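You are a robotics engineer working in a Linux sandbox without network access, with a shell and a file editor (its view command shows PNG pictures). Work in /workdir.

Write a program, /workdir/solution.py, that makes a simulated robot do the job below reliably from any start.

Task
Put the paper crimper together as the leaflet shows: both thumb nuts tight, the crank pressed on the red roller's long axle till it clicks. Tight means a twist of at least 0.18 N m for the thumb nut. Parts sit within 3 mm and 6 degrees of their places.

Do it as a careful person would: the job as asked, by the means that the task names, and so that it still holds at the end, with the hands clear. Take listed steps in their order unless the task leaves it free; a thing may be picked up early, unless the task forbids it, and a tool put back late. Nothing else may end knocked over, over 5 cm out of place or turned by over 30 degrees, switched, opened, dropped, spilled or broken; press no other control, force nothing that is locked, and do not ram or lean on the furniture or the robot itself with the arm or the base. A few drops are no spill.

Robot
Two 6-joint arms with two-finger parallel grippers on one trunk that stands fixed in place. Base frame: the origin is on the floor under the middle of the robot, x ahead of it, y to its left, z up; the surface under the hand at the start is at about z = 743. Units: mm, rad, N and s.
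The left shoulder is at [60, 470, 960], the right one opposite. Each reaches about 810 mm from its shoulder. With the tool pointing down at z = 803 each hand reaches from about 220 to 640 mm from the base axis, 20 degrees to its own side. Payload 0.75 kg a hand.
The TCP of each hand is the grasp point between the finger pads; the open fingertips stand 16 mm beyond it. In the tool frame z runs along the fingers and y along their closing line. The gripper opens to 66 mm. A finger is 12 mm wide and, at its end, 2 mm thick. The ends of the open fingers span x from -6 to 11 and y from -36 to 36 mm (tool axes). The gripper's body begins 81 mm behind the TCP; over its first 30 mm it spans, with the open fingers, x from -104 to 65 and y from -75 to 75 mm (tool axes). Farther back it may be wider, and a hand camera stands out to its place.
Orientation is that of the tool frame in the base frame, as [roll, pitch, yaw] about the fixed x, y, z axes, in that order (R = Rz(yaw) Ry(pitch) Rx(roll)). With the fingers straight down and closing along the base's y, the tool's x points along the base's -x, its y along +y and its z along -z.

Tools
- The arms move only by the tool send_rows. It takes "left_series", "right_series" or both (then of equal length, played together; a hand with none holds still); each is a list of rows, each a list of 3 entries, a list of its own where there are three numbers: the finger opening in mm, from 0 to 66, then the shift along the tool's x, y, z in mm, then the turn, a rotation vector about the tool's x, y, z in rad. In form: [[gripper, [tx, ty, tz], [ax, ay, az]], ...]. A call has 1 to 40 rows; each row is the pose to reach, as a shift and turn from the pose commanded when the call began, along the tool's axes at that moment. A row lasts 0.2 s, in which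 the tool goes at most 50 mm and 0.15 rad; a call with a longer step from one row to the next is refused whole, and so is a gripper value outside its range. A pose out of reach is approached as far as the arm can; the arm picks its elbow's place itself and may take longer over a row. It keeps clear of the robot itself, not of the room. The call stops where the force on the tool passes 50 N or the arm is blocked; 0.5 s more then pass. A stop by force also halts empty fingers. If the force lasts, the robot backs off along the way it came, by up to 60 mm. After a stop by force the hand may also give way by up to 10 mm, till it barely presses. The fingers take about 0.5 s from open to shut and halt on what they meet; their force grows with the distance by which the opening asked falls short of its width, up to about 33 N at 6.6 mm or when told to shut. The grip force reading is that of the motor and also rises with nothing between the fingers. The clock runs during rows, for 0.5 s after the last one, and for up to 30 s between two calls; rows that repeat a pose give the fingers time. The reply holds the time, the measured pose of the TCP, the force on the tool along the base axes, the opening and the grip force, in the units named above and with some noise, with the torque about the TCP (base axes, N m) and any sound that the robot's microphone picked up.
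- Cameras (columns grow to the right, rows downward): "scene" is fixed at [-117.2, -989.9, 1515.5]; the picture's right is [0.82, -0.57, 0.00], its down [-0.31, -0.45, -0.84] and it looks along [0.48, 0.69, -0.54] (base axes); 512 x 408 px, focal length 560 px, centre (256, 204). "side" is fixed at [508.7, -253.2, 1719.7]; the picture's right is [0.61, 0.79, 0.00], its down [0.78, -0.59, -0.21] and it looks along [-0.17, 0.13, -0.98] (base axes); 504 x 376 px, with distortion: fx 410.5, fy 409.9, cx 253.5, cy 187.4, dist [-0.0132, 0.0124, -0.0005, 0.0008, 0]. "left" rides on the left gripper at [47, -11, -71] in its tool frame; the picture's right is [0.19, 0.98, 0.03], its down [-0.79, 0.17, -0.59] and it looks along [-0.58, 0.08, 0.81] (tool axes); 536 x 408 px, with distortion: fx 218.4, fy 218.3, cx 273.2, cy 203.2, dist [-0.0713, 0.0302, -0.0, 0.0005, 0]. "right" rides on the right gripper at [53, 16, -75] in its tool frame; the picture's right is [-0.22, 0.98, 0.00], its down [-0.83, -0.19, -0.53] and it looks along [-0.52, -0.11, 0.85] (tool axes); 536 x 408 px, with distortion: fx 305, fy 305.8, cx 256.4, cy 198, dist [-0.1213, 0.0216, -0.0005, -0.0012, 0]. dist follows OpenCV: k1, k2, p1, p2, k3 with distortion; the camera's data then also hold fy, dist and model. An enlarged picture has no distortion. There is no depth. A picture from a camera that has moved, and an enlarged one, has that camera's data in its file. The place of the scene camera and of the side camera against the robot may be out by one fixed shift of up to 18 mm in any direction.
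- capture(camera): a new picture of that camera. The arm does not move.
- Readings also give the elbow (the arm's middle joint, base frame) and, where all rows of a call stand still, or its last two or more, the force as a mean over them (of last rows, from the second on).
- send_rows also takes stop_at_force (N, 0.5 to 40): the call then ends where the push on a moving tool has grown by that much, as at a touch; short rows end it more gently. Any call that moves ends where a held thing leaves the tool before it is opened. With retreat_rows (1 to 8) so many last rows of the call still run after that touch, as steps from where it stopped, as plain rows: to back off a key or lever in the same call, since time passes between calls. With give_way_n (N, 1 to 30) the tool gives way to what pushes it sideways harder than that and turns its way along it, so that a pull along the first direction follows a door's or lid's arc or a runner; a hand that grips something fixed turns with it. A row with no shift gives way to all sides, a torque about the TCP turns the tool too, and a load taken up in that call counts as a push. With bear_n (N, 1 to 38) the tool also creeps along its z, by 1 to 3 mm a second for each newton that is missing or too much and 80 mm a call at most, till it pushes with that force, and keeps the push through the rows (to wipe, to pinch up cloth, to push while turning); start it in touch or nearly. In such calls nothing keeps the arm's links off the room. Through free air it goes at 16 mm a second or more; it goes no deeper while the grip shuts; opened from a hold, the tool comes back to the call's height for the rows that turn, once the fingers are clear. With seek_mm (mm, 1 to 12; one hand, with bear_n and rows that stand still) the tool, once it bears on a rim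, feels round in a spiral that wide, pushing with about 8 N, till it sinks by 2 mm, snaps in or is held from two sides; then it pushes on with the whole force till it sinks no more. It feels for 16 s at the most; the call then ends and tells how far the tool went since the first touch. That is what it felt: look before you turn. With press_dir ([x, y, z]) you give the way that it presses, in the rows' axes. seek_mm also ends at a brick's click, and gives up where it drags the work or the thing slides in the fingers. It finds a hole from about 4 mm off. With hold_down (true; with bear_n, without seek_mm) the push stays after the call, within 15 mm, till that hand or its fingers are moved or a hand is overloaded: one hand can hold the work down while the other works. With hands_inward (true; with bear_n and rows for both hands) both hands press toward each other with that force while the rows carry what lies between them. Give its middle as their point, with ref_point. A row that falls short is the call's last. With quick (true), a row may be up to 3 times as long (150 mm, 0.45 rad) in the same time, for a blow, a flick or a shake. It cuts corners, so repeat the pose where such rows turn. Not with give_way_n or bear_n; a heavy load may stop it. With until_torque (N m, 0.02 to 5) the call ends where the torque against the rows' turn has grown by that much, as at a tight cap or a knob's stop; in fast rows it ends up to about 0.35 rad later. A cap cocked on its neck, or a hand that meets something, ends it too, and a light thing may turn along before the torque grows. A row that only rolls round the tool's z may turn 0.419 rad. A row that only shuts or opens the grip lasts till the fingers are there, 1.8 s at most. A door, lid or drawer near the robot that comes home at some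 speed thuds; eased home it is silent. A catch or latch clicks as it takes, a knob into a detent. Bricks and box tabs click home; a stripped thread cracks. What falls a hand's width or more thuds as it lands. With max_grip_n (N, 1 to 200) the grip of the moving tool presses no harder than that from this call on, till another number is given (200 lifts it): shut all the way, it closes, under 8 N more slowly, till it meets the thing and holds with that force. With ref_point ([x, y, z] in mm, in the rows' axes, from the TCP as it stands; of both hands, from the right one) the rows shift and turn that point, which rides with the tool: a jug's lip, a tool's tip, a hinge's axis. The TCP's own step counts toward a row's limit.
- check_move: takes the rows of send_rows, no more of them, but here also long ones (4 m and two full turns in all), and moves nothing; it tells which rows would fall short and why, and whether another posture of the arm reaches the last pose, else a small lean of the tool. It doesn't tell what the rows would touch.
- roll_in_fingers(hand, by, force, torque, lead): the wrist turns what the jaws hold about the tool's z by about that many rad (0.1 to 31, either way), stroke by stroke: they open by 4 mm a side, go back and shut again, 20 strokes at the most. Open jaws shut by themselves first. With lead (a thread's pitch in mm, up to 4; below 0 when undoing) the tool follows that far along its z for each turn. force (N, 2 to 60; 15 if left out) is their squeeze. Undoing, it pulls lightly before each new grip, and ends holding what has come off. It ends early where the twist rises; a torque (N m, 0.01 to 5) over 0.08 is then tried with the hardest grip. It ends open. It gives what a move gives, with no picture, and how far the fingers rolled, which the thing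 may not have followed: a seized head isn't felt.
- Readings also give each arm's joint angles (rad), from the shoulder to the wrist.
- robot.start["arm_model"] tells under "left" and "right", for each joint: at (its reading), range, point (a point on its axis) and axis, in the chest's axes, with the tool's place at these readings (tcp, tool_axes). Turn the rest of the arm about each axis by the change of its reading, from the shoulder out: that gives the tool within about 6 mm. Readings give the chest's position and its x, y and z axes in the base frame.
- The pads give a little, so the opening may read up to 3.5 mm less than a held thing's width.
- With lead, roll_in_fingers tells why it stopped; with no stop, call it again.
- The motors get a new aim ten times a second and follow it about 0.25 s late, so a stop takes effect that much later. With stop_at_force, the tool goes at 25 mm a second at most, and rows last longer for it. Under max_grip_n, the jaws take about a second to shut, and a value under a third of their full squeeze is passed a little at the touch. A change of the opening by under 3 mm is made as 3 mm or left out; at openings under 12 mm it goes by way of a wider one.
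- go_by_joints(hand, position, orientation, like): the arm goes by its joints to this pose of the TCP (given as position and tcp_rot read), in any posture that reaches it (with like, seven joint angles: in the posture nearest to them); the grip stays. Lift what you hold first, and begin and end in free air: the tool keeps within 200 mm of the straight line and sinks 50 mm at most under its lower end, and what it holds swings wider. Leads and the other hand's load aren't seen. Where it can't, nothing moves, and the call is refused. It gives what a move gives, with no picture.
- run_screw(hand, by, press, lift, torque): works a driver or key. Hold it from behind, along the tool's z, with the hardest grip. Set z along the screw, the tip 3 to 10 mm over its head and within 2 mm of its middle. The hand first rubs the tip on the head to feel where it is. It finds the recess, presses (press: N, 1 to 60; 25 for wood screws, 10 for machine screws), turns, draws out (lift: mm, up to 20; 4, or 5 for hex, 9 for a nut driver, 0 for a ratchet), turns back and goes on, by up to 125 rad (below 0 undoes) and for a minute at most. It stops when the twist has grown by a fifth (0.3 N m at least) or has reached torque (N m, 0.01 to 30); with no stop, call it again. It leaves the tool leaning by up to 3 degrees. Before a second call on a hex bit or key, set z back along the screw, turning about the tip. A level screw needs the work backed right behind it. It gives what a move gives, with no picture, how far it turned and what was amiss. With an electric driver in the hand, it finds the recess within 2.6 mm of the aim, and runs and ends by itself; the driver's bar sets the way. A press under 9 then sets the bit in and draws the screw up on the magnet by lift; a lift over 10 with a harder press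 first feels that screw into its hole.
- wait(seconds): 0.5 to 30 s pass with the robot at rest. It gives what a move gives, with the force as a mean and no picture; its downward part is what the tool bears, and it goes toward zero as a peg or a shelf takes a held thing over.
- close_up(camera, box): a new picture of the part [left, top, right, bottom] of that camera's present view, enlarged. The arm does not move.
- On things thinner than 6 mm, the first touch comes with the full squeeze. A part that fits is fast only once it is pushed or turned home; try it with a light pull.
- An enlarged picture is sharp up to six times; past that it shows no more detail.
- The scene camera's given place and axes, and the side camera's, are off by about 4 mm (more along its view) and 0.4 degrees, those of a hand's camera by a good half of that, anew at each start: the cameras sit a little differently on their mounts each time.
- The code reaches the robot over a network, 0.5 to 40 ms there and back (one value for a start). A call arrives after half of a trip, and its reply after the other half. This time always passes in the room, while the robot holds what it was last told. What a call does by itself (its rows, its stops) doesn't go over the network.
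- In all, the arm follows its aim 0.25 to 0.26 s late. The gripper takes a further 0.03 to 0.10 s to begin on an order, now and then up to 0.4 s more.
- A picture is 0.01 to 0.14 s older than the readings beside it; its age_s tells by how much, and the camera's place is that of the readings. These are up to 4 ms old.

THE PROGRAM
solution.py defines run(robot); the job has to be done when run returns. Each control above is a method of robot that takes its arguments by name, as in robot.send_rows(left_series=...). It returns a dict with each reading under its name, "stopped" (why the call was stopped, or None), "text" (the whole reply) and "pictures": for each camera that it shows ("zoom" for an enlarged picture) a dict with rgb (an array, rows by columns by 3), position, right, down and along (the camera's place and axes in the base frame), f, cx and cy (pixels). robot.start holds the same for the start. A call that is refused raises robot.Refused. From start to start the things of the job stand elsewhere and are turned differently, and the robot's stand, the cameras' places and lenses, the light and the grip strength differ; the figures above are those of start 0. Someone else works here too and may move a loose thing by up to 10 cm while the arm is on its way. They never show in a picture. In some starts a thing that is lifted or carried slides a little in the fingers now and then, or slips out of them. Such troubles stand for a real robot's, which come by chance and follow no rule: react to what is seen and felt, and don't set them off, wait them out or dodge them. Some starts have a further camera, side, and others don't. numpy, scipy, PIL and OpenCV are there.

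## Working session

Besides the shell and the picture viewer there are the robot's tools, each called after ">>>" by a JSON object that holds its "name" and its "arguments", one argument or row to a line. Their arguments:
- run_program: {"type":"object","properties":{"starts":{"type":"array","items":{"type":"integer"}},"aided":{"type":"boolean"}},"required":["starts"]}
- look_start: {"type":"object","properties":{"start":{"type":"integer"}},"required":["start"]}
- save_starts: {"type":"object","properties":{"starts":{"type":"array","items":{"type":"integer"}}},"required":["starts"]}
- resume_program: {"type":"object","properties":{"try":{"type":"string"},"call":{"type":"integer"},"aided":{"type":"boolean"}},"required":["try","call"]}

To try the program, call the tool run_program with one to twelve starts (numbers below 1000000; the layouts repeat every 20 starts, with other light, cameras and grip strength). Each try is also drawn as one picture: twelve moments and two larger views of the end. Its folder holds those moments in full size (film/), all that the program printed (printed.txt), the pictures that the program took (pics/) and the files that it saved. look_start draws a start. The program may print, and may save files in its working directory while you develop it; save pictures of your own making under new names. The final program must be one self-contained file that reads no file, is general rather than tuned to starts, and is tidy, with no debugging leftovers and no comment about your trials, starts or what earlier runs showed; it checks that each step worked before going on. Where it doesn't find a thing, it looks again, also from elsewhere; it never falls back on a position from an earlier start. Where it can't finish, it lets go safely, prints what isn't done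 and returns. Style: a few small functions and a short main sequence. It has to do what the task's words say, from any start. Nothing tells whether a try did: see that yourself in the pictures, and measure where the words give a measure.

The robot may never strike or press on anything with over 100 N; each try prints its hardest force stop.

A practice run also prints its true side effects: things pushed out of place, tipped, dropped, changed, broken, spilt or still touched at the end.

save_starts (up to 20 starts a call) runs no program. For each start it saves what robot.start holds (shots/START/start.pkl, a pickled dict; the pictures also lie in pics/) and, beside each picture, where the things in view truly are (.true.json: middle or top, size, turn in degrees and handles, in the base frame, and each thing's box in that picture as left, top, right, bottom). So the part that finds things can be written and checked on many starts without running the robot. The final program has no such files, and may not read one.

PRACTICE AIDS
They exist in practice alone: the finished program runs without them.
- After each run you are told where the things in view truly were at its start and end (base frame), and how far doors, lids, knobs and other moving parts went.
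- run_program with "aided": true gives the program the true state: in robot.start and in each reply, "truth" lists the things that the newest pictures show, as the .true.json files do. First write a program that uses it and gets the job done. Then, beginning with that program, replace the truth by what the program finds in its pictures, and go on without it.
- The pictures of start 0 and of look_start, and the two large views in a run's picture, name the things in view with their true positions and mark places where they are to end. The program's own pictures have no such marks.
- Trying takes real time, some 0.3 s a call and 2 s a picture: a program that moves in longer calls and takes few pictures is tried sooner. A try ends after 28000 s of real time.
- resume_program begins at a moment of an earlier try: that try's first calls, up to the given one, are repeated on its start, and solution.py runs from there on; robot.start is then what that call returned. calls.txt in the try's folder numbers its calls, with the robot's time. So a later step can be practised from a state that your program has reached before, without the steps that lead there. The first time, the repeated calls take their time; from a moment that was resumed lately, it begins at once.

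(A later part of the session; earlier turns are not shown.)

```bash
cd /workdir && cat src/c_vision.py src/d_filter.py src/e_arm.py
```

```text
# ------------------------------------------------------------------------------------------------------ vision

# Weights on log red, green and blue that make a paint stand out from the board and the table.
TINTS = {TEAL: (-1, 1, 0), RED: (1, -1, 0), YELLOW: (0, 1, -1), BRASS: (0.2, 0.8, -1), ORANGE: (1, -0.3, -0.7),
         BLACK: (0, 0, -1)}


class View:
    """A picture without distortion. Poses of shapes are given in its camera's axes."""

    def __init__(self, picture):
        self.rgb = picture["rgb"].astype(np.float32) + 15
        self.size = np.array(self.rgb.shape[1::-1])
        self.f, self.centre = picture["f"], np.array([picture["cx"], picture["cy"]]) - 0.5
        self.logs = np.log(cv2.GaussianBlur(self.rgb, (0, 0), 0.8))

    @cached_property
    def colour_bins(self):
        r, g, b = np.moveaxis(self.logs, 2, 0)
        bins = ((r - g) * 16 + 24, (b - g) * 16 + 24, (self.logs.max(2) - 2.7) * 7)
        return np.ravel_multi_index([x.astype(int) for x in bins], (48, 48, 21), mode="clip").astype(np.float32)

    def pixels(self, points):
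        return self.centre + self.f * points[..., :2] / np.maximum(points[..., 2:], 1e-3)

    def rays(self, pixels):
        return np.concatenate([(pixels - self.centre) / self.f, np.ones(pixels.shape[:-1] + (1,))], -1)

    def holds(self, pixels):
        return ((pixels > 3) & (pixels < self.size - 4)).all(-1)

    def tint(self, paint):
        return self.logs @ np.float32(TINTS[paint])


def sample(image, pixels, how=cv2.INTER_LINEAR):
    return cv2.remap(image, pixels.astype(np.float32), None, how, borderMode=cv2.BORDER_REPLICATE)


def contour(view, shape, T, hidden, most=360):
    """The shape's edge points in the picture, with their normals and the pixels that a mm makes across them."""
    points, along, out, paints = shape.outline(inv(T)[:3, 3])
    keep = np.flatnonzero(view.holds(view.pixels(carry(T, points))) & ~hidden(carry(T, points)))
    shown = len(keep) / max(len(points), 1)
    keep = keep[np.linspace(0, len(keep) - 1, min(most, len(keep))).astype(int)]
    points, along, out = points[keep], along[keep], out[keep]
    at = view.pixels(carry(T, points))
    tangent = unit(view.pixels(carry(T, points + 0.1 * along)) - at)
    normal = tangent[:, ::-1] * (1, -1)
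    gain = 10 * ((view.pixels(carry(T, points + 0.1 * out)) - at) * normal).sum(1)
    return SimpleNamespace(at=at, tangent=tangent, normal=normal * np.sign(gain)[:, None], gain=np.abs(gain), shown=shown,
                           paints=paints[keep], jacobian=np.c_[out, np.cross(points, out)] * np.abs(gain)[:, None])


def across(edge, offsets):
    return edge.at[:, None] + offsets[:, None] * edge.normal[:, None]


def paint_odds(view, shape, T, edge, lines, width):
    """How likely each pixel of the lines shows its edge's paint, by the colours on both sides of the contour."""
    probes = across(edge, np.array([-3 * width - 2, -width - 2, -1.5, 2, width + 3, 3 * width + 4]))
    back = inv(T)
    seen = shape.paint_seen(back[:3, 3], carry(back, view.rays(probes).reshape(-1, 3))).reshape(-1, 6)
    known, asked = (sample(view.colour_bins, p, cv2.INTER_NEAREST).astype(int) for p in (probes, lines))
    odds = np.zeros(asked.shape)
    for paint in np.unique(edge.paints):
        own = edge.paints == paint
        counts = [np.bincount(known[own][side], minlength=48 * 48 * 21) / max(side.sum(), 1)
                  for side in (seen[own] == paint, seen[own] != paint)]
        blur = (0, 1.5, 1.5, 4) if paint < BLACK else (0, 1, 1, 1)
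        inner, outer = ndimage.gaussian_filter(np.reshape(counts, (2, 48, 48, 21)), blur, truncate=3).reshape(2, -1)
        odds[own] = (inner[asked[own]] + 3e-6) / (inner[asked[own]] + outer[asked[own]] + 1e-5)
    return odds, seen[:, 3] != edge.paints


def edge_candidates(view, shape, T, edge, width):
    """Adds to the contour the colour steps that lie across it: their offsets and how well they suit."""
    step = width / 2
    offsets = np.arange(-13, 14) * step
    lines = across(edge, offsets)
    image = cv2.GaussianBlur(view.rgb, (0, 0), max(0.7, 0.35 * width))
    before, on, after = (sample(image, lines + k * width * edge.tangent[:, None]) for k in (-1, 0, 1))
    colours = (before + on + after) / 3
    slope = norm(np.gradient(colours, axis=1), axis=2)
    left, right = np.roll(slope, 1, 1), np.roll(slope, -1, 1)
    peak = (slope >= left) & (slope > right) & (np.abs(offsets) <= 8 * step)
    edge.offsets = offsets + peak * step * 0.5 * (left - right) / np.minimum(left - 2 * slope + right, -1e-6)
    contrast = np.maximum(slope - 0.3 * norm(after - before, axis=2), 0) / colours.mean(2)
    odds, edge.outer = paint_odds(view, shape, T, edge, lines, width)
    odds = ndimage.uniform_filter1d(odds, 3, axis=1)
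    inside, outside = np.roll(odds, 3, 1), np.roll(odds, -3, 1)
    suits = inside * np.where(edge.outer[:, None], 1.03 - outside, 0.25 * outside)
    edge.scores = peak * suits ** 2 * contrast / (contrast + 0.03)


def fit(view, shape, start, expected, spread, hidden, width):
    """Draws the shape from start onto the picture's edges, given the pose expected and its covariance.

    Gives the pose, the information that the edges add, the share of the outline that shows and how much of it is met.
    """
    T, prior, last = start, inv(spread), False
    while True:
        edge = contour(view, shape, T, hidden)
        if len(edge.at) < 15:
            return SimpleNamespace(pose=T, information=0 * prior, shown=0.0, met=0.0)
        finest = max(1.0, 0.25 * np.median(edge.gain))
        width = max(width, finest)
        edge_candidates(view, shape, T, edge, width)
        J, step, off = edge.jacobian, np.zeros(6), gap(expected, T)
        for reach in (2, 1.5, 1, 1, 1, 1):
            pull = edge.scores * np.exp(-0.5 * ((edge.offsets - (J @ step)[:, None]) / (reach * width)) ** 2)
            support = pull.sum(1) / (pull.sum(1) + 0.1)
            misses = (pull * edge.offsets).sum(1) / (pull.sum(1) + 1e-9)
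            weights = support * min(1, 60 / (support.sum() + 1)) / (width * finest)
            information = J.T @ (J * weights[:, None])
            step = np.linalg.solve(information + prior, J.T @ (weights * misses) - prior @ off)
        T = nudged(T, step)
        if last:
            met = (support * edge.outer).sum() / max(edge.outer.sum(), 10)
            return SimpleNamespace(pose=T, information=information, shown=edge.shown, met=met)
        last, width = width == finest, 0.6 * width


def spots(view, paint, radius, allowed, count):
    """The pixels about which a patch of that radius stands out most in the paint's tint."""
    tint = view.tint(paint)
    response = cv2.GaussianBlur(tint, (0, 0), 0.5 * radius) - cv2.GaussianBlur(tint, (0, 0), 1.5 * radius)
    dy, dx = np.gradient(response)
    (yy, xy), xx = np.gradient(dy), np.gradient(dx, axis=1)
    roundness = np.clip(4 * (xx * yy - xy ** 2) / ((xx + yy) ** 2 + 1e-12), 0, 1)
    rows, columns = np.nonzero((response == ndimage.maximum_filter(response, int(1.5 * radius) + 1)) & (response > 0.04))
    pixels = np.c_[columns, rows].astype(float)
    ranks = (response * (roundness ** 0.5 if paint >= BRASS else 1))[rows, columns] * allowed(pixels)
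    return [pixels[k] for k in np.argsort(-ranks)[:count] if ranks[k] > 0.04]


def slide(view, shape, paint, poses, hidden, reach):
    """Shifts each pose across the picture to where the paint's outline suits best; gives them best first."""
    grid = np.array(list(itertools.product(np.linspace(-reach, reach, 21), repeat=2)))
    margin = max(2.0, reach / 10)
    tint, found = cv2.GaussianBlur(view.tint(paint), (0, 0), margin / 2), []
    for T in poses:
        edge, back = contour(view, shape, T, hidden, 150), inv(T)
        inner, outer = edge.at - margin * edge.normal, edge.at + margin * edge.normal
        a, b = (shape.paint_seen(back[:3, 3], carry(back, view.rays(p))) == paint for p in (inner, outer))
        sign = a.astype(float) - b
        if sign.any():
            steps = sample(tint, inner + grid[:, None]) - sample(tint, outer + grid[:, None])
            scores = np.tanh(steps / 0.25) @ sign / (np.abs(sign).sum() + 5)
            middle = edge.at.mean(0)
            found.append((scores.max(), swing(view.rays(middle), view.rays(middle + grid[scores.argmax()])) @ T))
    return sorted(found, key=lambda item: -item[0])
# -------------------------------------------------------------------------------------------------- estimation


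class Belief:
    """A Kalman filter over all that is uncertain. Each owner keeps its slice of the vector x."""

    def __init__(self):
        self.x, self.P = np.zeros(0), np.zeros((0, 0))

    def add(self, sigmas):
        at = slice(len(self.x), len(self.x) + len(sigmas))
        self.x, self.P = np.pad(self.x, (0, len(sigmas))), np.pad(self.P, (0, len(sigmas)))
        self.P[at, at] = np.diag(np.square(sigmas))
        return at

    def slope(self, function):
        x, value, columns = self.x, function(), []
        for self.x in x + 2e-4 * np.eye(len(x)):
            columns.append((function() - value) / 2e-4)
        self.x = x
        return np.array(columns).T

    def spread(self, pose):
        """The covariance of pose(), along its own axes."""
        now = pose()
        J = self.slope(lambda: gap(now, pose()))
        return J @ self.P @ J.T

    def learn(self, misfit):
        """Takes in that each entry of misfit() should be zero, give or take one."""
        before = self.x
        for _ in range(2):
            J = self.slope(misfit)
            gain = self.P @ J.T @ inv(J @ self.P @ J.T + np.eye(len(J)))
            self.x = before + gain @ (J @ (self.x - before) - misfit())
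        rest = np.eye(len(self.x)) - gain @ J
        self.P = rest @ self.P @ rest.T + gain @ gain.T

    def replace(self, at, function):
        F = np.eye(len(self.x))
        F[at] = self.slope(function)
        self.x[at], self.P = function(), F @ self.P @ F.T

    def fade(self, at, keep, spread):
        """Keeps only that share of what is known about a slice and fills up with the covariance given."""
        self.x[at] *= keep
        self.P[at] *= keep
        self.P[:, at] *= keep
        self.P[at, at] += (1 - keep ** 2) * spread


def doubt(mm, rad):
    return np.diag(np.square(np.r_[np.ones(3) * mm, np.ones(3) * rad]))


def level_doubt(pose, across, height, yaw, tilt):
    """A pose's covariance that is set apart for the level and the upright directions."""
    up = np.outer(pose[2, :3], pose[2, :3])
    return np.kron(np.diag([across, tilt]) ** 2, np.eye(3) - up) + np.kron(np.diag([height, yaw]) ** 2, up)
# -------------------------------------------------------------------------------------------------------- arms

OPEN = 66.0
PLAY = doubt(0.3, 0.002)


def pose_from(x, y, z, position):
    return placed(turn(turn_vector(np.c_[x, y, z])), np.array(position))


class Arm:
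    """One arm. Joint angles are the motors' readings; poses are where the hand truly is, as far as that is known."""

    def __init__(self, robot, name, belief):
        self.robot, self.name, self.belief = robot, name, belief
        model = robot.start["arm_model"][name]
        points = np.array([*np.array(model["point"])[[1, 3, 5]], model["tcp"]])
        self.shoulder = points[0] + np.round(robot.start["chest position"])
        self.lengths = norm(np.diff(points, axis=0), axis=1)
        self.offsets = belief.add((0.015, 0.015, 0.025, 0.05, 0.05, 0.05))
        self.flex = belief.add((0.006, 0.006, 0.006))
        self.base = belief.add((3, 3, 3))
        self.mount_error = belief.add((2.5, 2.5, 2.5, 0.006, 0.006, 0.006))
        self.play = belief.add(np.sqrt(PLAY.diagonal()))
        self.q, self.opening = np.zeros(6), OPEN
        self.read(robot.start)
        self.aim = self.q.copy()
        self.lens = robot.start["pictures"][name]
        self.mount = inv(self.links(self.q)[-1]) @ self.camera_reading(self.lens)
        self.home = self.solve(shift(self.shoulder + (240, 0, 110)) @ turn(np.pi * Y))

    @staticmethod
    def camera_reading(picture):
        return pose_from(picture["right"], picture["down"], picture["along"], picture["position"])

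    def links(self, q):
        """The poses of elbow, wrist and tool."""
        upper, fore, hand = self.lengths
        elbow = shift(self.shoulder) @ turn(q[0] * Z) @ turn(q[1] * Y) @ shift(upper * Z) @ turn(q[2] * Y)
        wrist = elbow @ shift(fore * Z) @ turn(q[3] * Z) @ turn(q[4] * Y)
        return elbow, wrist, wrist @ shift(hand * Z) @ turn(q[5] * Z)

    def solve(self, tool):
        """The joint angles for a tool pose, or for a stack of them."""
        upper, fore, hand = self.lengths
        wrist = tool[..., :3, 3] - hand * tool[..., :3, 2] - self.shoulder
        bend = np.arccos(np.clip(((wrist ** 2).sum(-1) - upper ** 2 - fore ** 2) / (2 * upper * fore), -1, 1))
        pitch = np.arccos(unit(wrist)[..., 2]) + np.arctan2(upper * np.sin(bend), fore + upper * np.cos(bend))
        out = unit(wrist * (1, 1, 0))
        along, side = np.sin(pitch)[..., None] * out + np.cos(pitch)[..., None] * Z, np.cross(Z, out)
        R = np.stack([np.cross(side, along), side, along], -2) @ tool[..., :3, :3]
        return np.stack([heading(out), pitch - bend, bend, heading(R[..., 2]), np.arccos(np.clip(R[..., 2, 2], -1, 1)),
                         heading(R[..., 2, :] * (-1, 1, 1))], -1)

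    def joint_errors(self, q):
        loads = np.sin([q[1], q[1] + q[2], q[1] + q[2] + q[4]]) * self.belief.x[self.flex]
        return self.belief.x[self.offsets] + (0, loads[0], loads[1], 0, loads[2], 0)

    def pose(self, q=None):
        q, x = self.q if q is None else q, self.belief.x
        return nudged(shift(x[self.base]) @ self.links(q + self.joint_errors(q))[-1], x[self.play])

    def angles(self, pose):
        q = self.solve(nudged(shift(-self.belief.x[self.base]) @ pose, -self.belief.x[self.play]))
        return q - self.joint_errors(q - self.joint_errors(q))

    def eye(self):
        """The camera's pose in the tool's axes."""
        return nudged(self.mount, self.belief.x[self.mount_error])

    def camera(self):
        return self.pose() @ self.eye()

    def shape(self, width=None):
        return hand_shape(round(self.width if width is None else width), tuple(gap(np.eye(4), self.mount)))

    def note(self, tool):
        q = self.solve(tool)
        self.belief.fade(self.play, np.exp(-norm(q - self.q) / 0.7), PLAY)
        self.q = q

    def read(self, reply):
        roll, pitch, yaw = reply[self.name + "_tcp_rot"]
        self.note(shift(reply[self.name + "_position"]) @ turn(yaw * Z) @ turn(pitch * Y) @ turn(roll * X))
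        self.width = reply[self.name + "_gripper_width"]
        return reply

    def zoom(self, points):
        """A close-up that takes in these points, given in the camera's axes."""
        size, (k1, k2, *_) = np.array(self.lens["rgb"].shape[1::-1]), self.lens.get("dist", (0, 0))
        flat = points[:, :2] / np.maximum(points[:, 2:], 1)
        r2 = np.minimum((flat ** 2).sum(1, keepdims=True), 2)
        pixels = np.clip((self.lens["cx"], self.lens["cy"]) + self.lens["f"] * flat * (1 + k1 * r2 + k2 * r2 ** 2), 0, size)
        half = size * max((np.ptp(pixels, axis=0) / size).max(), 1 / 6) / 2
        middle = np.clip((pixels.min(0) + pixels.max(0)) / 2, half, size - half)
        box = np.r_[middle - half, middle + half].round().astype(int).tolist()
        picture = self.robot.close_up(camera=self.name, box=box)["pictures"]["zoom"]
        self.note(self.camera_reading(picture) @ inv(self.mount))
        return View(picture)

    def send(self, aims, **options):
        """Plays a list of joint aims as rows; tells whether they ran to their end."""
        for first in range(0, len(aims), 40):
            back = inv(self.links(self.aim)[-1])
            steps = [back @ self.links(q)[-1] for q in aims[first:first + 40]]
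            rows = [[float(self.opening), T[:3, 3].tolist(), turn_vector(T).tolist()] for T in steps]
            if self.read(self.robot.send_rows(**{self.name + "_series": rows}, **options))["stopped"]:
                self.aim = self.q.copy()
                return False
            self.aim = aims[first + len(rows) - 1]
        return True

    def rows_between(self, start, end, pace=1.0):
        """Joint aims from start to end, short enough for one row each."""
        tools = [self.links(q)[-1] for q in np.linspace(start, end, 6)]
        steps = np.array([gap(A, B) for A, B in zip(tools, tools[1:])])
        count = 5 * max(norm(steps[:, :3], axis=1).max() / 44, norm(steps[:, 3:], axis=1).max() / 0.14) / pace
        return list(np.linspace(start, end, int(count) + 2)[1:])

    def move(self, *stops, pace=1.0, **options):
        """Goes straight through these joint angles."""
        stops = [self.aim, *stops]
        rows = [q for start, end in zip(stops, stops[1:]) for q in self.rows_between(start, end, pace)]
        return self.send(rows + rows[-1:], **options)

    def grip(self, opening, **options):
        self.opening = opening
        self.send([self.aim] * 2, **options)

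    def strain(self, tools):
        """How awkward each of these tool poses is; infinite where the arm can't take it."""
        waist, lean, bend, twist, pitch, roll = (self.solve(tools) - self.belief.x[self.offsets]).T
        tilt = np.arccos(np.clip(-tools[..., 2, 2], -1, 1))
        able = (abs(waist) < 2) & (abs(lean) < 1.36) & (bend > 0.45) & (bend < 2.5) & (abs(twist) < 1.2) & (tilt < 0.87)
        able &= (pitch > 0.45) & (pitch < np.where(abs(roll) > 2.1, 1.65, 2.05)) & (abs(roll) < 2.9)
        return np.where(able, (tilt / 0.5) ** 2 + (np.maximum(0.85 - bend, 0) / 0.3) ** 2 + (roll / 2.9) ** 4, np.inf)
```

```bash
cd /workdir && cat src/f_parts.py src/g_bench.py src/i_planning.py
```

```text
# ------------------------------------------------------------------------------------------------------- parts


class Part:
    """A piece of the kit. Its pose is estimated against what bears it: the board, a hand or the frame."""

    def __init__(self, belief, name, kind):
        self.belief, self.name, self.kind, self.shape = belief, name, kind, kind.shape
        self.error = belief.add(np.zeros(6))
        self.bearer = self.offset = None

    def pose(self):
        return self.bearer.pose() @ nudged(self.offset, self.belief.x[self.error])

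    def assume(self, bearer, pose, spread):
        self.bearer, self.offset = bearer, inv(bearer.pose()) @ pose
        self.belief.fade(self.error, 0, spread)

    def loosen(self, spread):
        self.belief.P[self.error, self.error] += spread

    def pass_to(self, bearer, spread):
        offset = inv(bearer.pose()) @ self.pose()
        self.belief.replace(self.error, lambda: gap(offset, inv(bearer.pose()) @ self.pose()))
        self.bearer, self.offset = bearer, offset
        self.loosen(spread)


def kind(shape, paint, patch, holds, heart=(0, 0, 0), faces=(Z,), yaws=around(24), spin=None):
    """A part is found by a patch of paint about its heart, lying with one of its faces up at one of the yaws.

    It is gripped by one of the holds: a point, the closing line and the width. It may be round about the axis spin.
    """
    return SimpleNamespace(**locals())


ROLLER_HOLDS = [((x, 0, 0), Y, 30) for x in (0, -12, 12)]
FRAME = kind(frame_shape(), TEAL, 45, [((x, 0, 66), Y, 36.6) for x in (-UPRIGHT_X, UPRIGHT_X)], heart=(0, 0, 30))
RED_ROLLER = kind(roller_shape(RED, LONG_AXLE), RED, 18, ROLLER_HOLDS, spin=0)
YELLOW_ROLLER = kind(roller_shape(YELLOW, 74.5), YELLOW, 18, ROLLER_HOLDS, yaws=around(12, np.pi), spin=0)
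BLOCK = kind(block_shape(), BRASS, 11, [((0, 0, 7), X, 18.5)], faces=(Z, X, -X, Y, -Y), yaws=around(8, np.pi))
BRIDGE = kind(bridge_shape(), TEAL, 25, [((0, 0, 0), Y, 40)], yaws=around(16, np.pi))
NUT = kind(nut_shape(), BLACK, 13, [((0, 0, 2), turn(a * Z)[:3, 0], 26) for a in around(6, np.pi)], yaws=(0,), spin=2)
CRANK = kind(crank_shape(), ORANGE, 11, [((-4, 0, 0), Y, 18)], heart=(26, 34, 0), faces=(Z, -Z), yaws=around(16))
# ------------------------------------------------------------------------------------------------------- bench


class Bench:
    """All that is known about the work place. As a bearer of parts it stands for the board's top."""

    def __init__(self, robot):
        self.robot, self.belief = robot, Belief()
        self.left, self.right = self.arms = [Arm(robot, name, self.belief) for name in ("left", "right")]
        self.errors = self.belief.add((0.025, 8))
        kinds = {"frame": FRAME, "red roller": RED_ROLLER, "yellow roller": YELLOW_ROLLER, "bridge": BRIDGE, "crank": CRANK,
                 "first block": BLOCK, "second block": BLOCK, "first nut": NUT, "second nut": NUT}
        self.parts = [Part(self.belief, *item) for item in kinds.items()]
        self.frame, self.red, self.yellow, self.bridge, self.crank = self.parts[:5]
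        self.blocks, self.nuts = self.parts[5:7], self.parts[7:]

    def scale(self):
        return 0.96 + self.belief.x[self.errors][0]

    def pose(self):
        return shift(0, 0, 750 + self.belief.x[self.errors][1])

    def sized(self, pose):
        return pose @ np.diag([self.scale()] * 3 + [1])

    def seen_from(self, arm, pose):
        """A pose in the camera's axes, measured in the kit's own millimetres."""
        T = inv(arm.camera()) @ pose
        return placed(T, T[:3, 3] / self.scale())

    def bodies(self, *but):
        parts = [(part.shape, self.sized(part.pose())) for part in self.parts if part.bearer and part not in but]
        return parts + [(arm.shape(), arm.pose()) for arm in self.arms if arm not in but]

    def cover(self, arm, *but):
        """A test of which points, as seen_from gives them, lie behind something."""
        camera = self.sized(arm.camera())
        bodies = [(shape, inv(pose) @ camera) for shape, pose in self.bodies(*but)]

        def hidden(points):
            found = np.zeros(len(points), bool)
            for shape, T in bodies:
                eye, ends = T[:3, 3], carry(T, points)
                near = norm(np.cross(unit(ends - eye), eye), axis=1) < shape.radius + 2
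                if near.any():
                    found[near] |= (abs(shape.entries(eye, ends[near], 1.0) - 0.55) < 0.45).any(1)
            return found
        return hidden

    def take_in(self, relative, found, expected, spread):
        """Learns from a fit of the pose relative() that began with this expectation."""
        values, axes = np.linalg.eigh(found.information)
        weights = axes.T[values > 1e-4] * np.sqrt(values[values > 1e-4, None])
        pull = np.linalg.pinv(weights.T) @ np.linalg.solve(spread, gap(expected, found.pose))
        self.belief.learn(lambda: weights @ gap(found.pose, relative()) - pull)

    def calibrate(self, arm):
        """Learns from the fingertips how the camera sits on its hand."""
        def relative():
            return inv(arm.eye())
        tips = Shape(finger_solids(arm.width, (FINGERTIP, (-24, (-16.2, 15.9), (4.0, 19.8)))), 1.0)
        expected, spread = relative(), self.belief.spread(relative)
        view = arm.zoom(carry(expected, box(BLACK, (-15, 20), (-45, 45), (-12, 22))[1]))
        found = fit(view, tips, expected, expected, spread, lambda points: carry(arm.eye(), points)[:, 2] < -18, 10)
        if found.met > 0.6:
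            found.information = inv(inv(found.information) + doubt(0.2, 0.006))
            self.take_in(relative, found, expected, spread)
        return found.met > 0.6

    def track(self, arm, part, view=None):
        """Measures a part that is close to where it is believed to be; tells whether it is there."""
        def relative():
            return self.seen_from(arm, part.pose())
        expected, tight = relative(), self.belief.spread(relative)
        slack = doubt(2, 0.06) if part.bearer in self.arms else level_doubt(part.pose(), 3, 0.3, 0.06, 0.005)
        spread, corners = tight + slack, carry(expected, part.shape.corners)
        blur = np.sqrt(np.trace(spread[:3, :3]) / 3)
        view = view or arm.zoom(np.vstack([corners + (2 * blur + 5) * side for side in (X, -X, Y, -Y)]))
        found = fit(view, part.shape, expected, expected, spread, self.cover(arm, part), 0.6 * blur * view.f / expected[2, 3])
        if found.met < 0.45 or found.shown < 0.2:
            return False
        if part.kind.spin is not None:
            found.information[3 + part.kind.spin] = found.information[:, 3 + part.kind.spin] = 0
        off = gap(expected, found.pose)
        if off @ np.linalg.solve(np.eye(6) + found.information @ tight, found.information @ off) > 40:
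            part.loosen(slack + np.outer(off, off))
        self.take_in(relative, found, expected, spread)
        return True

    def examine(self, arm, part, point, radius):
        """Looks closely for a part whose heart is within radius of the point; tells whether it is there."""
        kind, camera, hidden = part.kind, arm.camera(), self.cover(arm, part)
        middle = self.seen_from(arm, shift(point))[:3, 3]
        view = arm.zoom(middle + (norm(part.shape.corners - kind.heart, axis=1).max() + radius) * np.array([X, -X, Y, -Y]))
        px, fits = view.f / middle[2], []

        def allowed(pixels):
            return ~hidden(view.rays(pixels) * middle[2]) & (norm(pixels - view.pixels(middle), axis=1) < px * (radius + kind.patch))
        for pixel in spots(view, kind.paint, kind.patch * px, allowed, 2):
            heart = carry(self.sized(camera), unit(view.rays(pixel)) * norm(middle))
            poses = [self.seen_from(arm, shift(heart) @ turn(yaw * Z) @ face_up(face)) @ shift(-np.array(kind.heart))
                     for face in kind.faces for yaw in kind.yaws]
            reach = px * (0.45 * part.shape.radius if kind.paint < BRASS else 7)
            for _, T in slide(view, part.shape, kind.paint, poses, hidden, reach)[:4]:
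                spread = level_doubt(camera @ T, 10, 10, 0.3, 0.07)
                fits.append(fit(view, part.shape, T, T, spread, hidden, 0.05 * part.shape.radius * px + 1))
        best = max(fits, key=lambda found: found.met, default=None)
        if best is None or best.met < 0.5:
            return False
        pose = camera @ placed(best.pose, best.pose[:3, 3] * self.scale())
        self.lay(part, pose)
        self.take_in(lambda: self.seen_from(arm, part.pose()), best, best.pose, np.eye(6))
        return True

    def lay(self, part, pose):
        """Takes a part to rest on the board about at that pose."""
        face = max(part.kind.faces, key=lambda face: pose[2, :3] @ face)
        pose = placed(swing(pose[:3, :3] @ face, Z) @ pose, pose[:3, 3])
        pose[2, 3] = self.pose()[2, 3] - self.scale() * (part.shape.corners @ face).min()
        part.assume(self, pose, level_doubt(pose, 50, 0.2, 0.5, 0.002) if part is self.frame else level_doubt(pose, 50, 5, 0.5, 0.05))

    def walls(self):
        return [(STAND, np.eye(4)), (FLOOR, self.pose())]


STAND = Shape([box(BLACK, (-100, 172), (-650, 650), (600, 835))], 30)
FLOOR = Shape([box(BLACK, (0, 1000), (-900, 900), (-100, 0))], 300)
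# ---------------------------------------------------------------------------------------------------- planning

PAD = np.array([2.5, 0, 10])
JAW_ROOM = 14.0


def room(bench, arm, tool, width, scene, load=None):
    """The room round a hand at that pose, and round its load (a shape with its pose against the tool)."""
    bodies = [(arm.shape(width), tool)] + ([(load[0], tool @ load[1])] if load else [])
    return min(clearance(body, scene) for body in bodies)


def route(bench, arm, goal):
    """Joint angles by which the arm gets to goal, raised as far as it takes to pass clear of everything."""
    held = [part for part in bench.parts if part.bearer is arm]
    load = held and (held[0].shape, inv(arm.pose()) @ bench.sized(held[0].pose()))
    scene, width = bench.bodies(arm, *held) + bench.walls(), max(arm.width, arm.opening)
    best = -np.inf, None
    for rises in sorted(itertools.product((0, 0.12, 0.25, 0.42), repeat=2), key=sum):
        stops = [q + rise * np.array([0, -1, 0, 0, 0.7, 0]) for q, rise in zip((arm.q, goal), rises)]
        path = [q for a, b in zip([arm.q] + stops, stops + [goal]) for q in arm.rows_between(a, b, 0.5)]
        tools, least = [arm.pose(q) for q in [arm.q] + path], FAR
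        for tool in tools:
            from_ends = min(norm(tool[:3, 3] - end[:3, 3]) for end in (tools[0], tools[-1]))
            least = min(least, room(bench, arm, tool, width, scene, load) + max(0, 12 - 0.3 * from_ends))
            if least <= best[0] + 1:
                break
        else:
            best = least, [q for q, rise in zip(stops, rises) if rise] + [goal]
        if best[0] > 17:
            break
    return best[1]


def grasps(bench, part):
    """Tool poses against the part, with the widths that they grip."""
    found = []
    for point, axis, width in part.kind.holds:
        for y, angle in itertools.product((axis, -axis), around(24)):
            z = -X if abs(y[2]) > 0.5 else -Z
            tool = pose_from(np.cross(y, z), y, z, bench.scale() * np.array(point)) @ turn(angle * Y) @ shift(-PAD)
            found.append((tool, width * bench.scale()))
    return [np.array(column) for column in zip(*found)]
```

```bash
cd /workdir && cat exp/common.py exp/e5.py tools/dev.py tools/build.py tools/ed.py tools/lg
```

```text
DOWN=np.diag([-1.,1,-1,1]); DEG=np.array([1,1,1,57.3,57.3,57.3])
def hand_at(arm,p,roll=0,lean=0,side=0):
    az=heading(p-arm.shoulder)
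    return shift(p)@turn(az*Z)@turn(-lean*Y)@turn(side*X)@turn(roll*Z)@DOWN
def travel(b,arm,T):
    q=arm.angles(T) if T.ndim==2 else T
    return arm.move(*route(b,arm,q))
def park(b,arm): travel(b,arm,arm.home)
def gaze(b,arm,target,roll,want,dist):
    best=None
    sight=unit(np.array([-30,0,100.])+np.array([0,-1,0])*arm.eye()[1,3])
    for lean in np.arange(-.3,1.0,.1):
        for d in(dist,dist+50,dist+100):
            R=hand_at(arm,target,roll,lean,want[1]); T=R@shift(-sight*d-arm.eye()[:3,3])
            P=carry(T,arm.shape().corners)
            if arm.strain(T)<99 and P[:,2].min()>915 and P[P[:,2]<1030][:,0].max(initial=0)<620:
                c=abs(lean-want[0])+(d-dist)/400
                if best is None or c<best[0]: best=c,T
    if best: travel(b,arm,best[1])
    return bool(best)
def setup(b,names=None):
    say('true s',truth('board')['size'][0]/840,'top',truth('frame')['foot_top_z'])
    T0=list(b.robot.start['truth']); t=np.array(truth('frame')['centre'])
    todo=[]
    for w,ps in(('red',[b.red]),('yellow',[b.yellow]),('bridge',[b.bridge]),('bearing',b.blocks),('nut',b.nuts),('crank',[b.crank])):
        todo+=list(zip(ps,[np.array(x['centre']) for x in T0 if w in x['name']]))
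    for arm in b.arms: arm.move(arm.home)
    for arm in b.arms:
        say('calibrate',b.calibrate(arm))
        for k,(roll,want,dist) in enumerate(((0,(0,0),330),(1.3,(.3,.2),260),(-1.3,(.2,-.3),260))):
            if not gaze(b,arm,t if k==0 else carry(b.frame.pose(),50*Z),roll,want,dist): say('no gaze'); continue
            if k==0:
                old=(b.frame.offset,) if b.frame.bearer else None
                if old: lay=b.lay; b.lay=lambda *a:None
                say('examine',b.examine(arm,b.frame,t-30*Z,50))
                if old: b.lay=lay
            else: b.track(arm,b.frame)
        mine=[(p,c) for p,c in todo if (c[1]>0)==(arm is b.left)]
        gaze(b,arm,np.mean([c for p,c in mine],0),0,(0,0),350)
        for p,c in mine:
            if not b.examine(arm,p,c,25):
                gaze(b,arm,c,0,(0,0),250); say('again',p.name,b.examine(arm,p,c,25))
        park(b,arm)
def direct(b,part,goals,arms=None,flat=False):
    G,W=grasps(b,part); P=part.pose(); C=[]
    for arm in arms or b.arms:
        c0=arm.strain(P@G)
        for g in goals:
            c=c0+arm.strain(g@G)+np.abs((G@shift(PAD))[:,0,3])/40*(part is not b.frame)
            if flat: c=c+np.where((g@G)[:,2,2]>-.999,np.inf,0)
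            C+=[(c[k],arm,k,g) for k in np.flatnonzero(c<99)]
    for c,arm,k,g in sorted(C,key=lambda r:r[0])[:300]:
        scene=b.bodies(arm,part)+b.walls()[:1]
        r=[room(b,arm,T@G[k],W[k]+e,scene) for T,e in((P,JAW_ROOM),(g,4))]
        if _G.setdefault('np',0)<25: _G['np']+=1; say('try',arm.name,round(c,2),np.array(r),arm.angles(g@G[k]))
        if r[0]>3 and r[1]>(-1 if part in(b.red,b.yellow,b.frame) else 0):
            say('plan',part.name,arm.name,'cost',round(c,2),'room',np.array(r),arm.angles(P@G[k]),arm.angles(g@G[k])); return arm,G[k],W[k],g
    raise Exception('no plan '+part.name)
def glide(arm,T,pace=.3,**k):
    """straight to T, keeping the present lead of the aim"""
    now=arm.pose(); g=gap(now,T); n=int(max(norm(g[:3])/44,norm(g[3:])/.14)/pace)+1; lead=arm.aim-arm.q
    ok=arm.send([arm.angles(nudged(now,g*u))+lead for u in np.linspace(0,1,n+1)[1:]],**k)
    return ok
def miss(arm,T):
    A=arm.pose(); return np.r_[A[:3,3]-T[:3,3],turn_vector(A@inv(T))]*DEG
def force(arm): return np.array(_G['last'].get(arm.name+'_force',[0,0,0]))
def pick(b,arm,part,g,w,grip=200,lift=50):
    arm.opening=OPEN
    travel(b,arm,part.pose()@g@shift(-60*Z))
    if not b.track(arm,part): 
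        say('moved?',b.examine(arm,part,part.pose()[:3,3],110)); travel(b,arm,part.pose()@g@shift(-60*Z)); b.track(arm,part)
    arm.opening=w+JAW_ROOM
    for d in(25,6,0):
        T=part.pose()@g; T=shift(Z*max(0,b.pose()[2,3]+2.5-carry(T,arm.shape().corners)[:,2].min()))@T@shift(-d*Z)
        arm.move(arm.angles(T),pace=.4) if d==25 else glide(arm,T,.2)
        say('down',d,miss(arm,T),force(arm))
        if d==25: b.track(arm,part)
    arm.grip(0,max_grip_n=grip); say('grip',arm.width,'of',w,_G['last'][arm.name+'_grip_force'])
    part.pass_to(arm,doubt(1,.03)); b.track(arm,part)
    if not lift: return
    arm.move(arm.angles(shift(lift*Z)@arm.pose()),pace=.4); say('lifted',arm.width,force(arm)); b.track(arm,part)
    say('in hand',gap(inv(g),inv(arm.pose())@part.pose())*DEG)
def tool_for(arm,part,goal): return goal@inv(part.pose())@arm.pose()
def put(b,arm,part,goal,w):
    travel(b,arm,tool_for(arm,part,shift(40*Z)@goal)); b.track(arm,part)
    for d in(12,3,-1):
        T=tool_for(arm,part,shift(d*Z)@goal); arm.move(arm.angles(T),pace=.3) if d==12 else glide(arm,T,.15); say('put',d,miss(arm,T),force(arm))
    arm.grip(w+JAW_ROOM); b.lay(part,part.pose()); part.assume(b,part.pose(),level_doubt(part.pose(),3,.2,.05,.002))
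    arm.move(arm.angles(arm.pose()@shift(-60*Z)),pace=.5); b.track(arm,part)
def unspin(part,goal):
    if part.kind.spin is None: return goal
    k=part.kind.spin; a=np.eye(3)[k]
    return goal@turn(a*gap(goal,part.pose())[3+k])
def insert(b,arm,part,seat,w,entry,hover,release=True):
    goal=lambda h: b.frame.pose()@shift(h*Z)@seat
    err=lambda: gap(b.frame.pose()@placed(np.eye(4),seat[:3,3]),part.pose()@inv(placed(seat,0*Z)))*DEG
    travel(b,arm,tool_for(arm,part,goal(hover))); b.track(arm,part); b.track(arm,b.frame)
    arm.move(arm.angles(tool_for(arm,part,goal(entry+12))),pace=.3); say('at',err(),force(arm))
    glide(arm,tool_for(arm,part,goal(entry+7)),.15); say('at',err(),force(arm))
    b.track(arm,b.frame)
    for h in(4,3,2,2,2,2):
        glide(arm,tool_for(arm,part,goal(entry+h)),.1); e=err(); say('at',e,force(arm))
        if norm(e[:2])<.6: break
    for h in(entry-5,entry/2,2,-2):
        if h>entry-5: continue
        glide(arm,tool_for(arm,part,goal(h)),.1); e=err(); say('in',h,e,force(arm))
        if e[2]>h+2.5 and h>2:
            a=arm.aim.copy(); T=arm.pose(); q=arm.angles(T)
            arm.send([a+arm.angles(shift(r*np.cos(t),r*np.sin(t),0)@T)-q for r,t in zip(np.linspace(1,5,18),np.arange(18)*1.05)]+[a]); say('wiggled',err(),force(arm))
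    b.track(arm,part); b.track(arm,b.frame); say('seen',err())
    if release:
        arm.grip(w+8); part.assume(b.frame,goal(0),doubt(1.5,.03))
        arm.move(arm.angles(shift((hover+10)*Z)@arm.pose()),pace=.4); b.track(arm,b.frame); b.track(arm,part); say('released',part.name,err())
def fetch(b,part,seats,entry,hover,release=True,**k):
    s=b.scale(); seats=[placed(T,T[:3,3]*s) for T in seats]; F=b.frame.pose()
    arm,g,w,goal=direct(b,part,[F@T for T in seats],**k); seat=inv(F)@goal
    for o in b.arms:
        if o is not arm and norm(o.q-o.home)>.2: park(b,o)
    pick(b,arm,part,g,w); insert(b,arm,part,seat,w,entry*s,hover*s,release); return arm,seat,w
def run(robot):
    b=Bench(robot); setup(b); F=b.frame.pose()
    spot={(320,-46):(340,-60),(433,-115):(360,-75),(362,81):(365,-55),(525,29):(385,-50)}
    xy=spot[min(spot,key=lambda k:norm(F[:2,3]-k))]
    goal=shift(*xy,F[2,3])@turn(np.pi/2*Z)
    if norm(F[:2,3]-xy)>50:
        arm,g,w,_=direct(b,b.frame,[goal]); pick(b,arm,b.frame,g,w,lift=0)
        for k in range(2):
            T=tool_for(arm,b.frame,goal); glide(arm,T,.2); say('slid',miss(arm,T),force(arm),_G['last'][arm.name+'_moment']); b.track(arm,b.frame)
        arm.grip(w+JAW_ROOM); b.lay(b.frame,b.frame.pose()); b.frame.assume(b,b.frame.pose(),level_doubt(goal,3,.2,.05,.002))
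        arm.move(arm.angles(arm.pose()@shift(-90*Z)),pace=.5); b.track(arm,b.frame); park(b,arm)
    else:
        travel(b,b.right,hand_at(b.right,np.array([250,-200,950]),0,.8)); _G['hands']=[]
        for roll in(0,.9,1.8,2.7,-.9,-1.8):
            travel(b,b.left,hand_at(b.left,np.array([380,60,905]),roll,0))
            T=inv(b.right.camera())@b.left.pose(); v=b.right.zoom(carry(T,b.left.shape().corners)); _G['hands'].append((v.call,T,b.left.mount))
        park(b,b.right); park(b,b.left)
    _G['extra']=dict(hands=_G.get('hands'))
    spins=[turn(a*X) for a in np.arange(-2,3)*.2]; yaws=[np.eye(4),turn(np.pi*Z)]
    fetch(b,b.red,[shift(RED_Z*Z)@S for S in spins],POST_TOP+4-RED_Z,105); park(b,b.left)
    fetch(b,b.yellow,[shift(YELLOW_Z*Z)@S@R for S in spins for R in yaws],POST_TOP+4-YELLOW_Z,75); park(b,b.left)
    sides=[1,-1]
    for p in b.blocks:
        arm,seat,w=fetch(b,p,[shift(x*UPRIGHT_X,0,POST_TOP-12.15)@R for x in sides for R in yaws],24.4,62); sides.remove(np.sign(seat[0,3])); park(b,arm)
    arm,seat,w=fetch(b,b.bridge,[shift((POST_TOP+4)*Z)@R for R in yaws],22,50); park(b,arm)
    _G['extra'].update(call=len(_LOG),x=b.belief.x,P=b.belief.P,aim=[a.aim for a in b.arms],parts=[(p.bearer is b.frame,p.offset) for p in b.parts])


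# ---- development logging
import pickle as _pk, time as _tm, traceback as _tb
np.set_printoptions(precision=2, suppress=True, linewidth=200, legacy='1.25')
_LOG=[]; _FITS=[]; _TXT=open('log.txt','w'); _G={}
def say(*a):
    print(f'[{len(_LOG)}]',*a,file=_TXT,flush=True)
class _Logged:
    def __init__(s,robot): s.r=robot; s.start=robot.start; s.Refused=robot.Refused
    def __getattr__(s,n):
        def f(**k):
            r=getattr(s.r,n)(**k)
            e={a:b for a,b in r.items() if a!='pictures'}
            e['pictures']={c:{a:b for a,b in p.items() if a!='rgb'} for c,p in r.get('pictures',{}).items()}
            _LOG.append(dict(call=n,args=k,reply=e,cpu=_tm.process_time()))
            for p in r.get('pictures',{}).values(): p['call']=len(_LOG)
            if r.get('truth'): _G['truth']=r['truth']
            _G['last']=r
            extra=[l for l in r['text'].split('\n') if not l.startswith(('time_s','left_','right_','chest','left joints','right joints','truth'))]
            if n not in('close_up','capture') and extra: say(n,'|'.join(extra)[:500])
            return r
        return f
_vi=View.__init__
def _vinit(s,p): _vi(s,p); s.call=p.get('call')
View.__init__=_vinit
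_fit0=fit
def fit(view,shape,start,expected,spread,hidden,width):
    f=_fit0(view,shape,start,expected,spread,hidden,width)
    b=_G.get('bench'); name=next((p.name for p in b.parts if p.shape is shape),'other') if b else '?'
    f.rec=dict(call=view.call,name=name,expected=expected,spread=spread,pose=f.pose,met=f.met,shown=f.shown,width=width,bodies=getattr(hidden,'bodies',[]),used=False)
    _FITS.append(f.rec); _G['fit']=f
    return f
_cov=Bench.cover
def _cover(s,arm,*but):
    h=_cov(s,arm,*but); cam=s.sized(arm.camera())
    h.bodies=[(p.name,inv(s.sized(p.pose()))@cam) for p in s.parts if p.bearer and p not in but]+[(round(a.width),inv(a.pose())@cam) for a in s.arms if a not in but]
    return h
Bench.cover=_cover
_bi=Bench.__init__
def _binit(s,robot): _G['bench']=s; _bi(s,robot)
Bench.__init__=_binit
_ti=Bench.take_in
def _take(s,relative,found,expected,spread):
    found.rec['used']=True; off=gap(relative(),found.pose); tight=s.belief.spread(relative)
    chi=off@np.linalg.solve(np.eye(6)+found.information@tight,found.information@off)
    _ti(s,relative,found,expected,spread)
    say(f"   saw {found.rec['name']} met {found.met:.2f} shown {found.shown:.2f} chi {chi:.0f} off",off*[1,1,1,57.3,57.3,57.3],f's {s.scale():.4f}')
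Bench.take_in=_take
_tr=Bench.track
def _track(s,arm,part,*a,**k):
    ok=_tr(s,arm,part,*a,**k)
    if not ok: say(f"   MISSED {part.name} by {arm.name} met {_G['fit'].met:.2f} shown {_G['fit'].shown:.2f}")
    return ok
Bench.track=_track
def truth(word,near=None):
    c=[t for t in _G.get('truth',[]) if word in t['name']]
    return min(c,key=lambda t:0 if near is None else norm(np.array(t['centre'])-near)) if c else None
def _wrap(main):
    def run(robot):
        _G['truth']=robot.start.get('truth',[])
        try: main(_Logged(robot))
        except Exception: say(_tb.format_exc()); print('EXC',_tb.format_exc()[-400:])
        finally:
            say('cpu',_tm.process_time())
            st={a:b for a,b in robot.start.items() if a!='pictures'}; st['pictures']={c:{a:b for a,b in p.items() if a!='rgb'} for c,p in robot.start['pictures'].items()}
            _pk.dump(dict(start=st,log=_LOG,fits=_FITS,extra=_G.get('extra')),open('log.pkl','wb'))
    return run
import sys,glob
src='\n\n'.join(open(f).read() for f in sorted(glob.glob('/workdir/src/[a-z]_*.py')))
if len(sys.argv)>1:
    src+=open('/workdir/tools/dev.py').read()
    for f in sys.argv[1:]:
        if f!='dev': src+='\n'+open(f).read()
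    src+='\nrun=_wrap(run)\n'
compile(src,'solution.py','exec')
open('/workdir/solution.py','w').write(src)
print(len(src.split('\n')),'lines')
import glob
def sub(a,b,p=None):
    hits=[f for f in ([p] if p else glob.glob('/workdir/src/*.py')) if a in open(f).read()]
    assert len(hits)==1 and open(hits[0]).read().count(a)==1,(len(hits),a)
    s=open(hits[0]).read(); open(hits[0],'w').write(s.replace(a,b))
def redef(head,new):
    """replace the def/class that begins with head (with its indentation) by new"""
    hits=[f for f in glob.glob('/workdir/src/*.py') if '\n'+head in open(f).read()]; assert len(hits)==1,(head,hits)
    L=open(hits[0]).read().split('\n'); I=[k for k,l in enumerate(L) if l.startswith(head)]; assert len(I)==1,head
    i=I[0]; ind=len(head)-len(head.lstrip()); j=i+1
    while j<len(L) and (not L[j].strip() or len(L[j])-len(L[j].lstrip())>ind): j+=1
    if new:
        while not L[j-1].strip(): j-=1
    open(hits[0],'w').write('\n'.join(L[:i]+(new.strip('\n').split('\n') if new else [])+L[j:]))
#!/bin/bash
cat /workdir/runs/$(printf %03d $1)_start$2/log.txt | tr -s ' ' | sed 's/\[ /[/g' | cut -c1-${W:-190}
```

```bash
cd /workdir && ls runs | tail -20; ls runs/009*/ | head -40; for d in runs/009*; do echo $d; tail -25 $d/log.txt | tr -s ' ' | cut -c1-170; done
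```

```text
006_start42
006_start43
006_start44
006_start45
006_start46
006_start47
006_start48
006_start49
006_start52
006_start53
006_start54
007_start42
007_start52
008_start43
008_start46
008_start47
008_start52
009_start46
009_start47
009_start52
runs/009_start46/:
calls.txt
film
film.png
log.pkl
log.txt
pics
printed.txt
solution.py

runs/009_start47/:
calls.txt
film
film.png
log.pkl
log.txt
pics
printed.txt
solution.py

runs/009_start52/:
calls.txt
film
film.png
log.pkl
log.txt
pics
printed.txt
solution.py
runs/009_start46
[134] try right 0.72 [20. -2.98] [ 1.07 0.87 1.01 -0.23 1.2 -1.94]
[134] try right 0.85 [20. -2.87] [ 0.97 0.96 0.81 0.03 1.41 -2.12]
[134] try right 0.96 [20. -2.98] [ 1.07 0.87 1.01 -0.23 1.2 -1.94]
[134] try right 1.28 [20. -3.02] [ 1.06 0.88 0.99 -0.23 1.21 1.19]
[134] try right 1.91 [20. -3.11] [0.89 1.14 0.51 0.24 1.69 0.93]
[134] try right 2.15 [20. -3.11] [0.89 1.14 0.51 0.24 1.69 0.93]
[134] try right 2.24 [20. -3.86] [ 1.16 0.83 1.15 -0.55 1.08 -1.67]
[134] try right 3.02 [20. -3.55] [ 1.15 0.83 1.14 -0.55 1.09 1.46]
[134] try right 4.89 [18.2 -4.56] [ 1.24 0.85 1.25 -0.9 1.07 -1.35]
[134] try right 5.85 [ 9.73 -4.68] [ 1.23 0.84 1.25 -0.9 1.07 1.78]
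[134] Traceback (most recent call last):
 File "solution.py", line 867, in run
 try: main(_Logged(robot))
 ~~~~^^^^^^^^^^^^^^^^
 File "solution.py", line 1018, in run
 arm,seat,w=fetch(b,p,[shift(x*UPRIGHT_X,0,POST_TOP-12.15)@R for x in sides for R in yaws],24.4,62); sides.remove(np.sign(seat[0,3])); park(b,arm)
 ~~~~~^^^^^^^^^^^^^^^^^^^^^^^^^^^^^^^^^^^^^^^^^^^^^^^^^^^^^^^^^^^^^^^^^^^^^^^^^^^^^^^^^^
 File "solution.py", line 991, in fetch
 arm,g,w,goal=direct(b,part,[F@T for T in seats],**k); seat=inv(F)@goal
 ~~~~~~^^^^^^^^^^^^^^^^^^^^^^^^^^^^^^^^^
 File "solution.py", line 932, in direct
 raise Exception('no plan '+part.name)
Exception: no plan second block

[134] cpu 13.105130597
runs/009_start47
[142] try right 0.57 [18.71 -0.31] [ 1.06 0.96 0.87 -0.19 1.19 1.04]
[142] try right 0.98 [20. -0.4] [0.98 1.11 0.55 0.04 1.5 0.89]
[142] try right 1.09 [-6.16 -0.37] [ 1.07 0.95 0.89 -0.2 1.18 -2.09]
[142] try right 1.13 [20. -0.4] [ 0.99 1.09 0.58 0.04 1.48 -2.24]
[142] try right 1.33 [20. -0.4] [0.98 1.11 0.55 0.04 1.5 0.89]
[142] try right 1.48 [20. -0.4] [ 0.99 1.09 0.58 0.04 1.48 -2.24]
[142] try right 2.28 [-2.3 -1.38] [ 1.14 0.88 1.08 -0.51 0.99 1.32]
[142] try right 2.45 [-21.92 -1.39] [ 1.15 0.87 1.1 -0.52 0.98 -1.81]
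[142] try right 5.0 [-22.12 -1.79] [ 1.23 0.86 1.24 -0.92 0.91 -1.44]
[142] try right 5.22 [-16.58 -1.92] [ 1.22 0.86 1.23 -0.91 0.91 1.69]
[142] Traceback (most recent call last):
 File "solution.py", line 867, in run
 try: main(_Logged(robot))
 ~~~~^^^^^^^^^^^^^^^^
 File "solution.py", line 1018, in run
 arm,seat,w=fetch(b,p,[shift(x*UPRIGHT_X,0,POST_TOP-12.15)@R for x in sides for R in yaws],24.4,62); sides.remove(np.sign(seat[0,3])); park(b,arm)
 ~~~~~^^^^^^^^^^^^^^^^^^^^^^^^^^^^^^^^^^^^^^^^^^^^^^^^^^^^^^^^^^^^^^^^^^^^^^^^^^^^^^^^^^
 File "solution.py", line 991, in fetch
 arm,g,w,goal=direct(b,part,[F@T for T in seats],**k); seat=inv(F)@goal
 ~~~~~~^^^^^^^^^^^^^^^^^^^^^^^^^^^^^^^^^
 File "solution.py", line 932, in direct
 raise Exception('no plan '+part.name)
Exception: no plan second block

[142] cpu 13.412941144
runs/009_start52
[100] try left 1.72 [20. -1.03] [-0.98 1.09 0.67 -0.14 1.57 2.38]
[100] try left 2.35 [ 2.88 -2.75] [-1.22 0.76 1.36 0.66 0.83 1.74]
[100] try left 2.38 [20. -2.93] [-1.21 0.76 1.34 0.65 0.84 -1.39]
[100] try left 2.52 [20. -2.75] [-1.22 0.76 1.36 0.66 0.83 1.74]
[100] try left 2.72 [20. -2.93] [-1.21 0.76 1.34 0.65 0.84 -1.39]
[100] try left 3.52 [ 2.88 -2.17] [-1.34 1.19 0.54 0.55 1.22 1.87]
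[100] try left 3.69 [20. -2.17] [-1.34 1.19 0.54 0.55 1.22 1.87]
[100] try left 3.69 [20. -2.4] [-1.33 1.2 0.52 0.55 1.23 -1.26]
[100] try left 4.03 [20. -2.4] [-1.33 1.2 0.52 0.55 1.23 -1.26]
[100] try left 4.96 [-6.03 -2.86] [-1.3 0.77 1.48 1.11 0.81 1.29]
[100] Traceback (most recent call last):
 File "solution.py", line 867, in run
 try: main(_Logged(robot))
 ~~~~^^^^^^^^^^^^^^^^
 File "solution.py", line 1018, in run
 arm,seat,w=fetch(b,p,[shift(x*UPRIGHT_X,0,POST_TOP-12.15)@R for x in sides for R in yaws],24.4,62); sides.remove(np.sign(seat[0,3])); park(b,arm)
 ~~~~~^^^^^^^^^^^^^^^^^^^^^^^^^^^^^^^^^^^^^^^^^^^^^^^^^^^^^^^^^^^^^^^^^^^^^^^^^^^^^^^^^^
 File "solution.py", line 991, in fetch
 arm,g,w,goal=direct(b,part,[F@T for T in seats],**k); seat=inv(F)@goal
 ~~~~~~^^^^^^^^^^^^^^^^^^^^^^^^^^^^^^^^^
 File "solution.py", line 932, in direct
 raise Exception('no plan '+part.name)
Exception: no plan first block

[100] cpu 9.597563776
```

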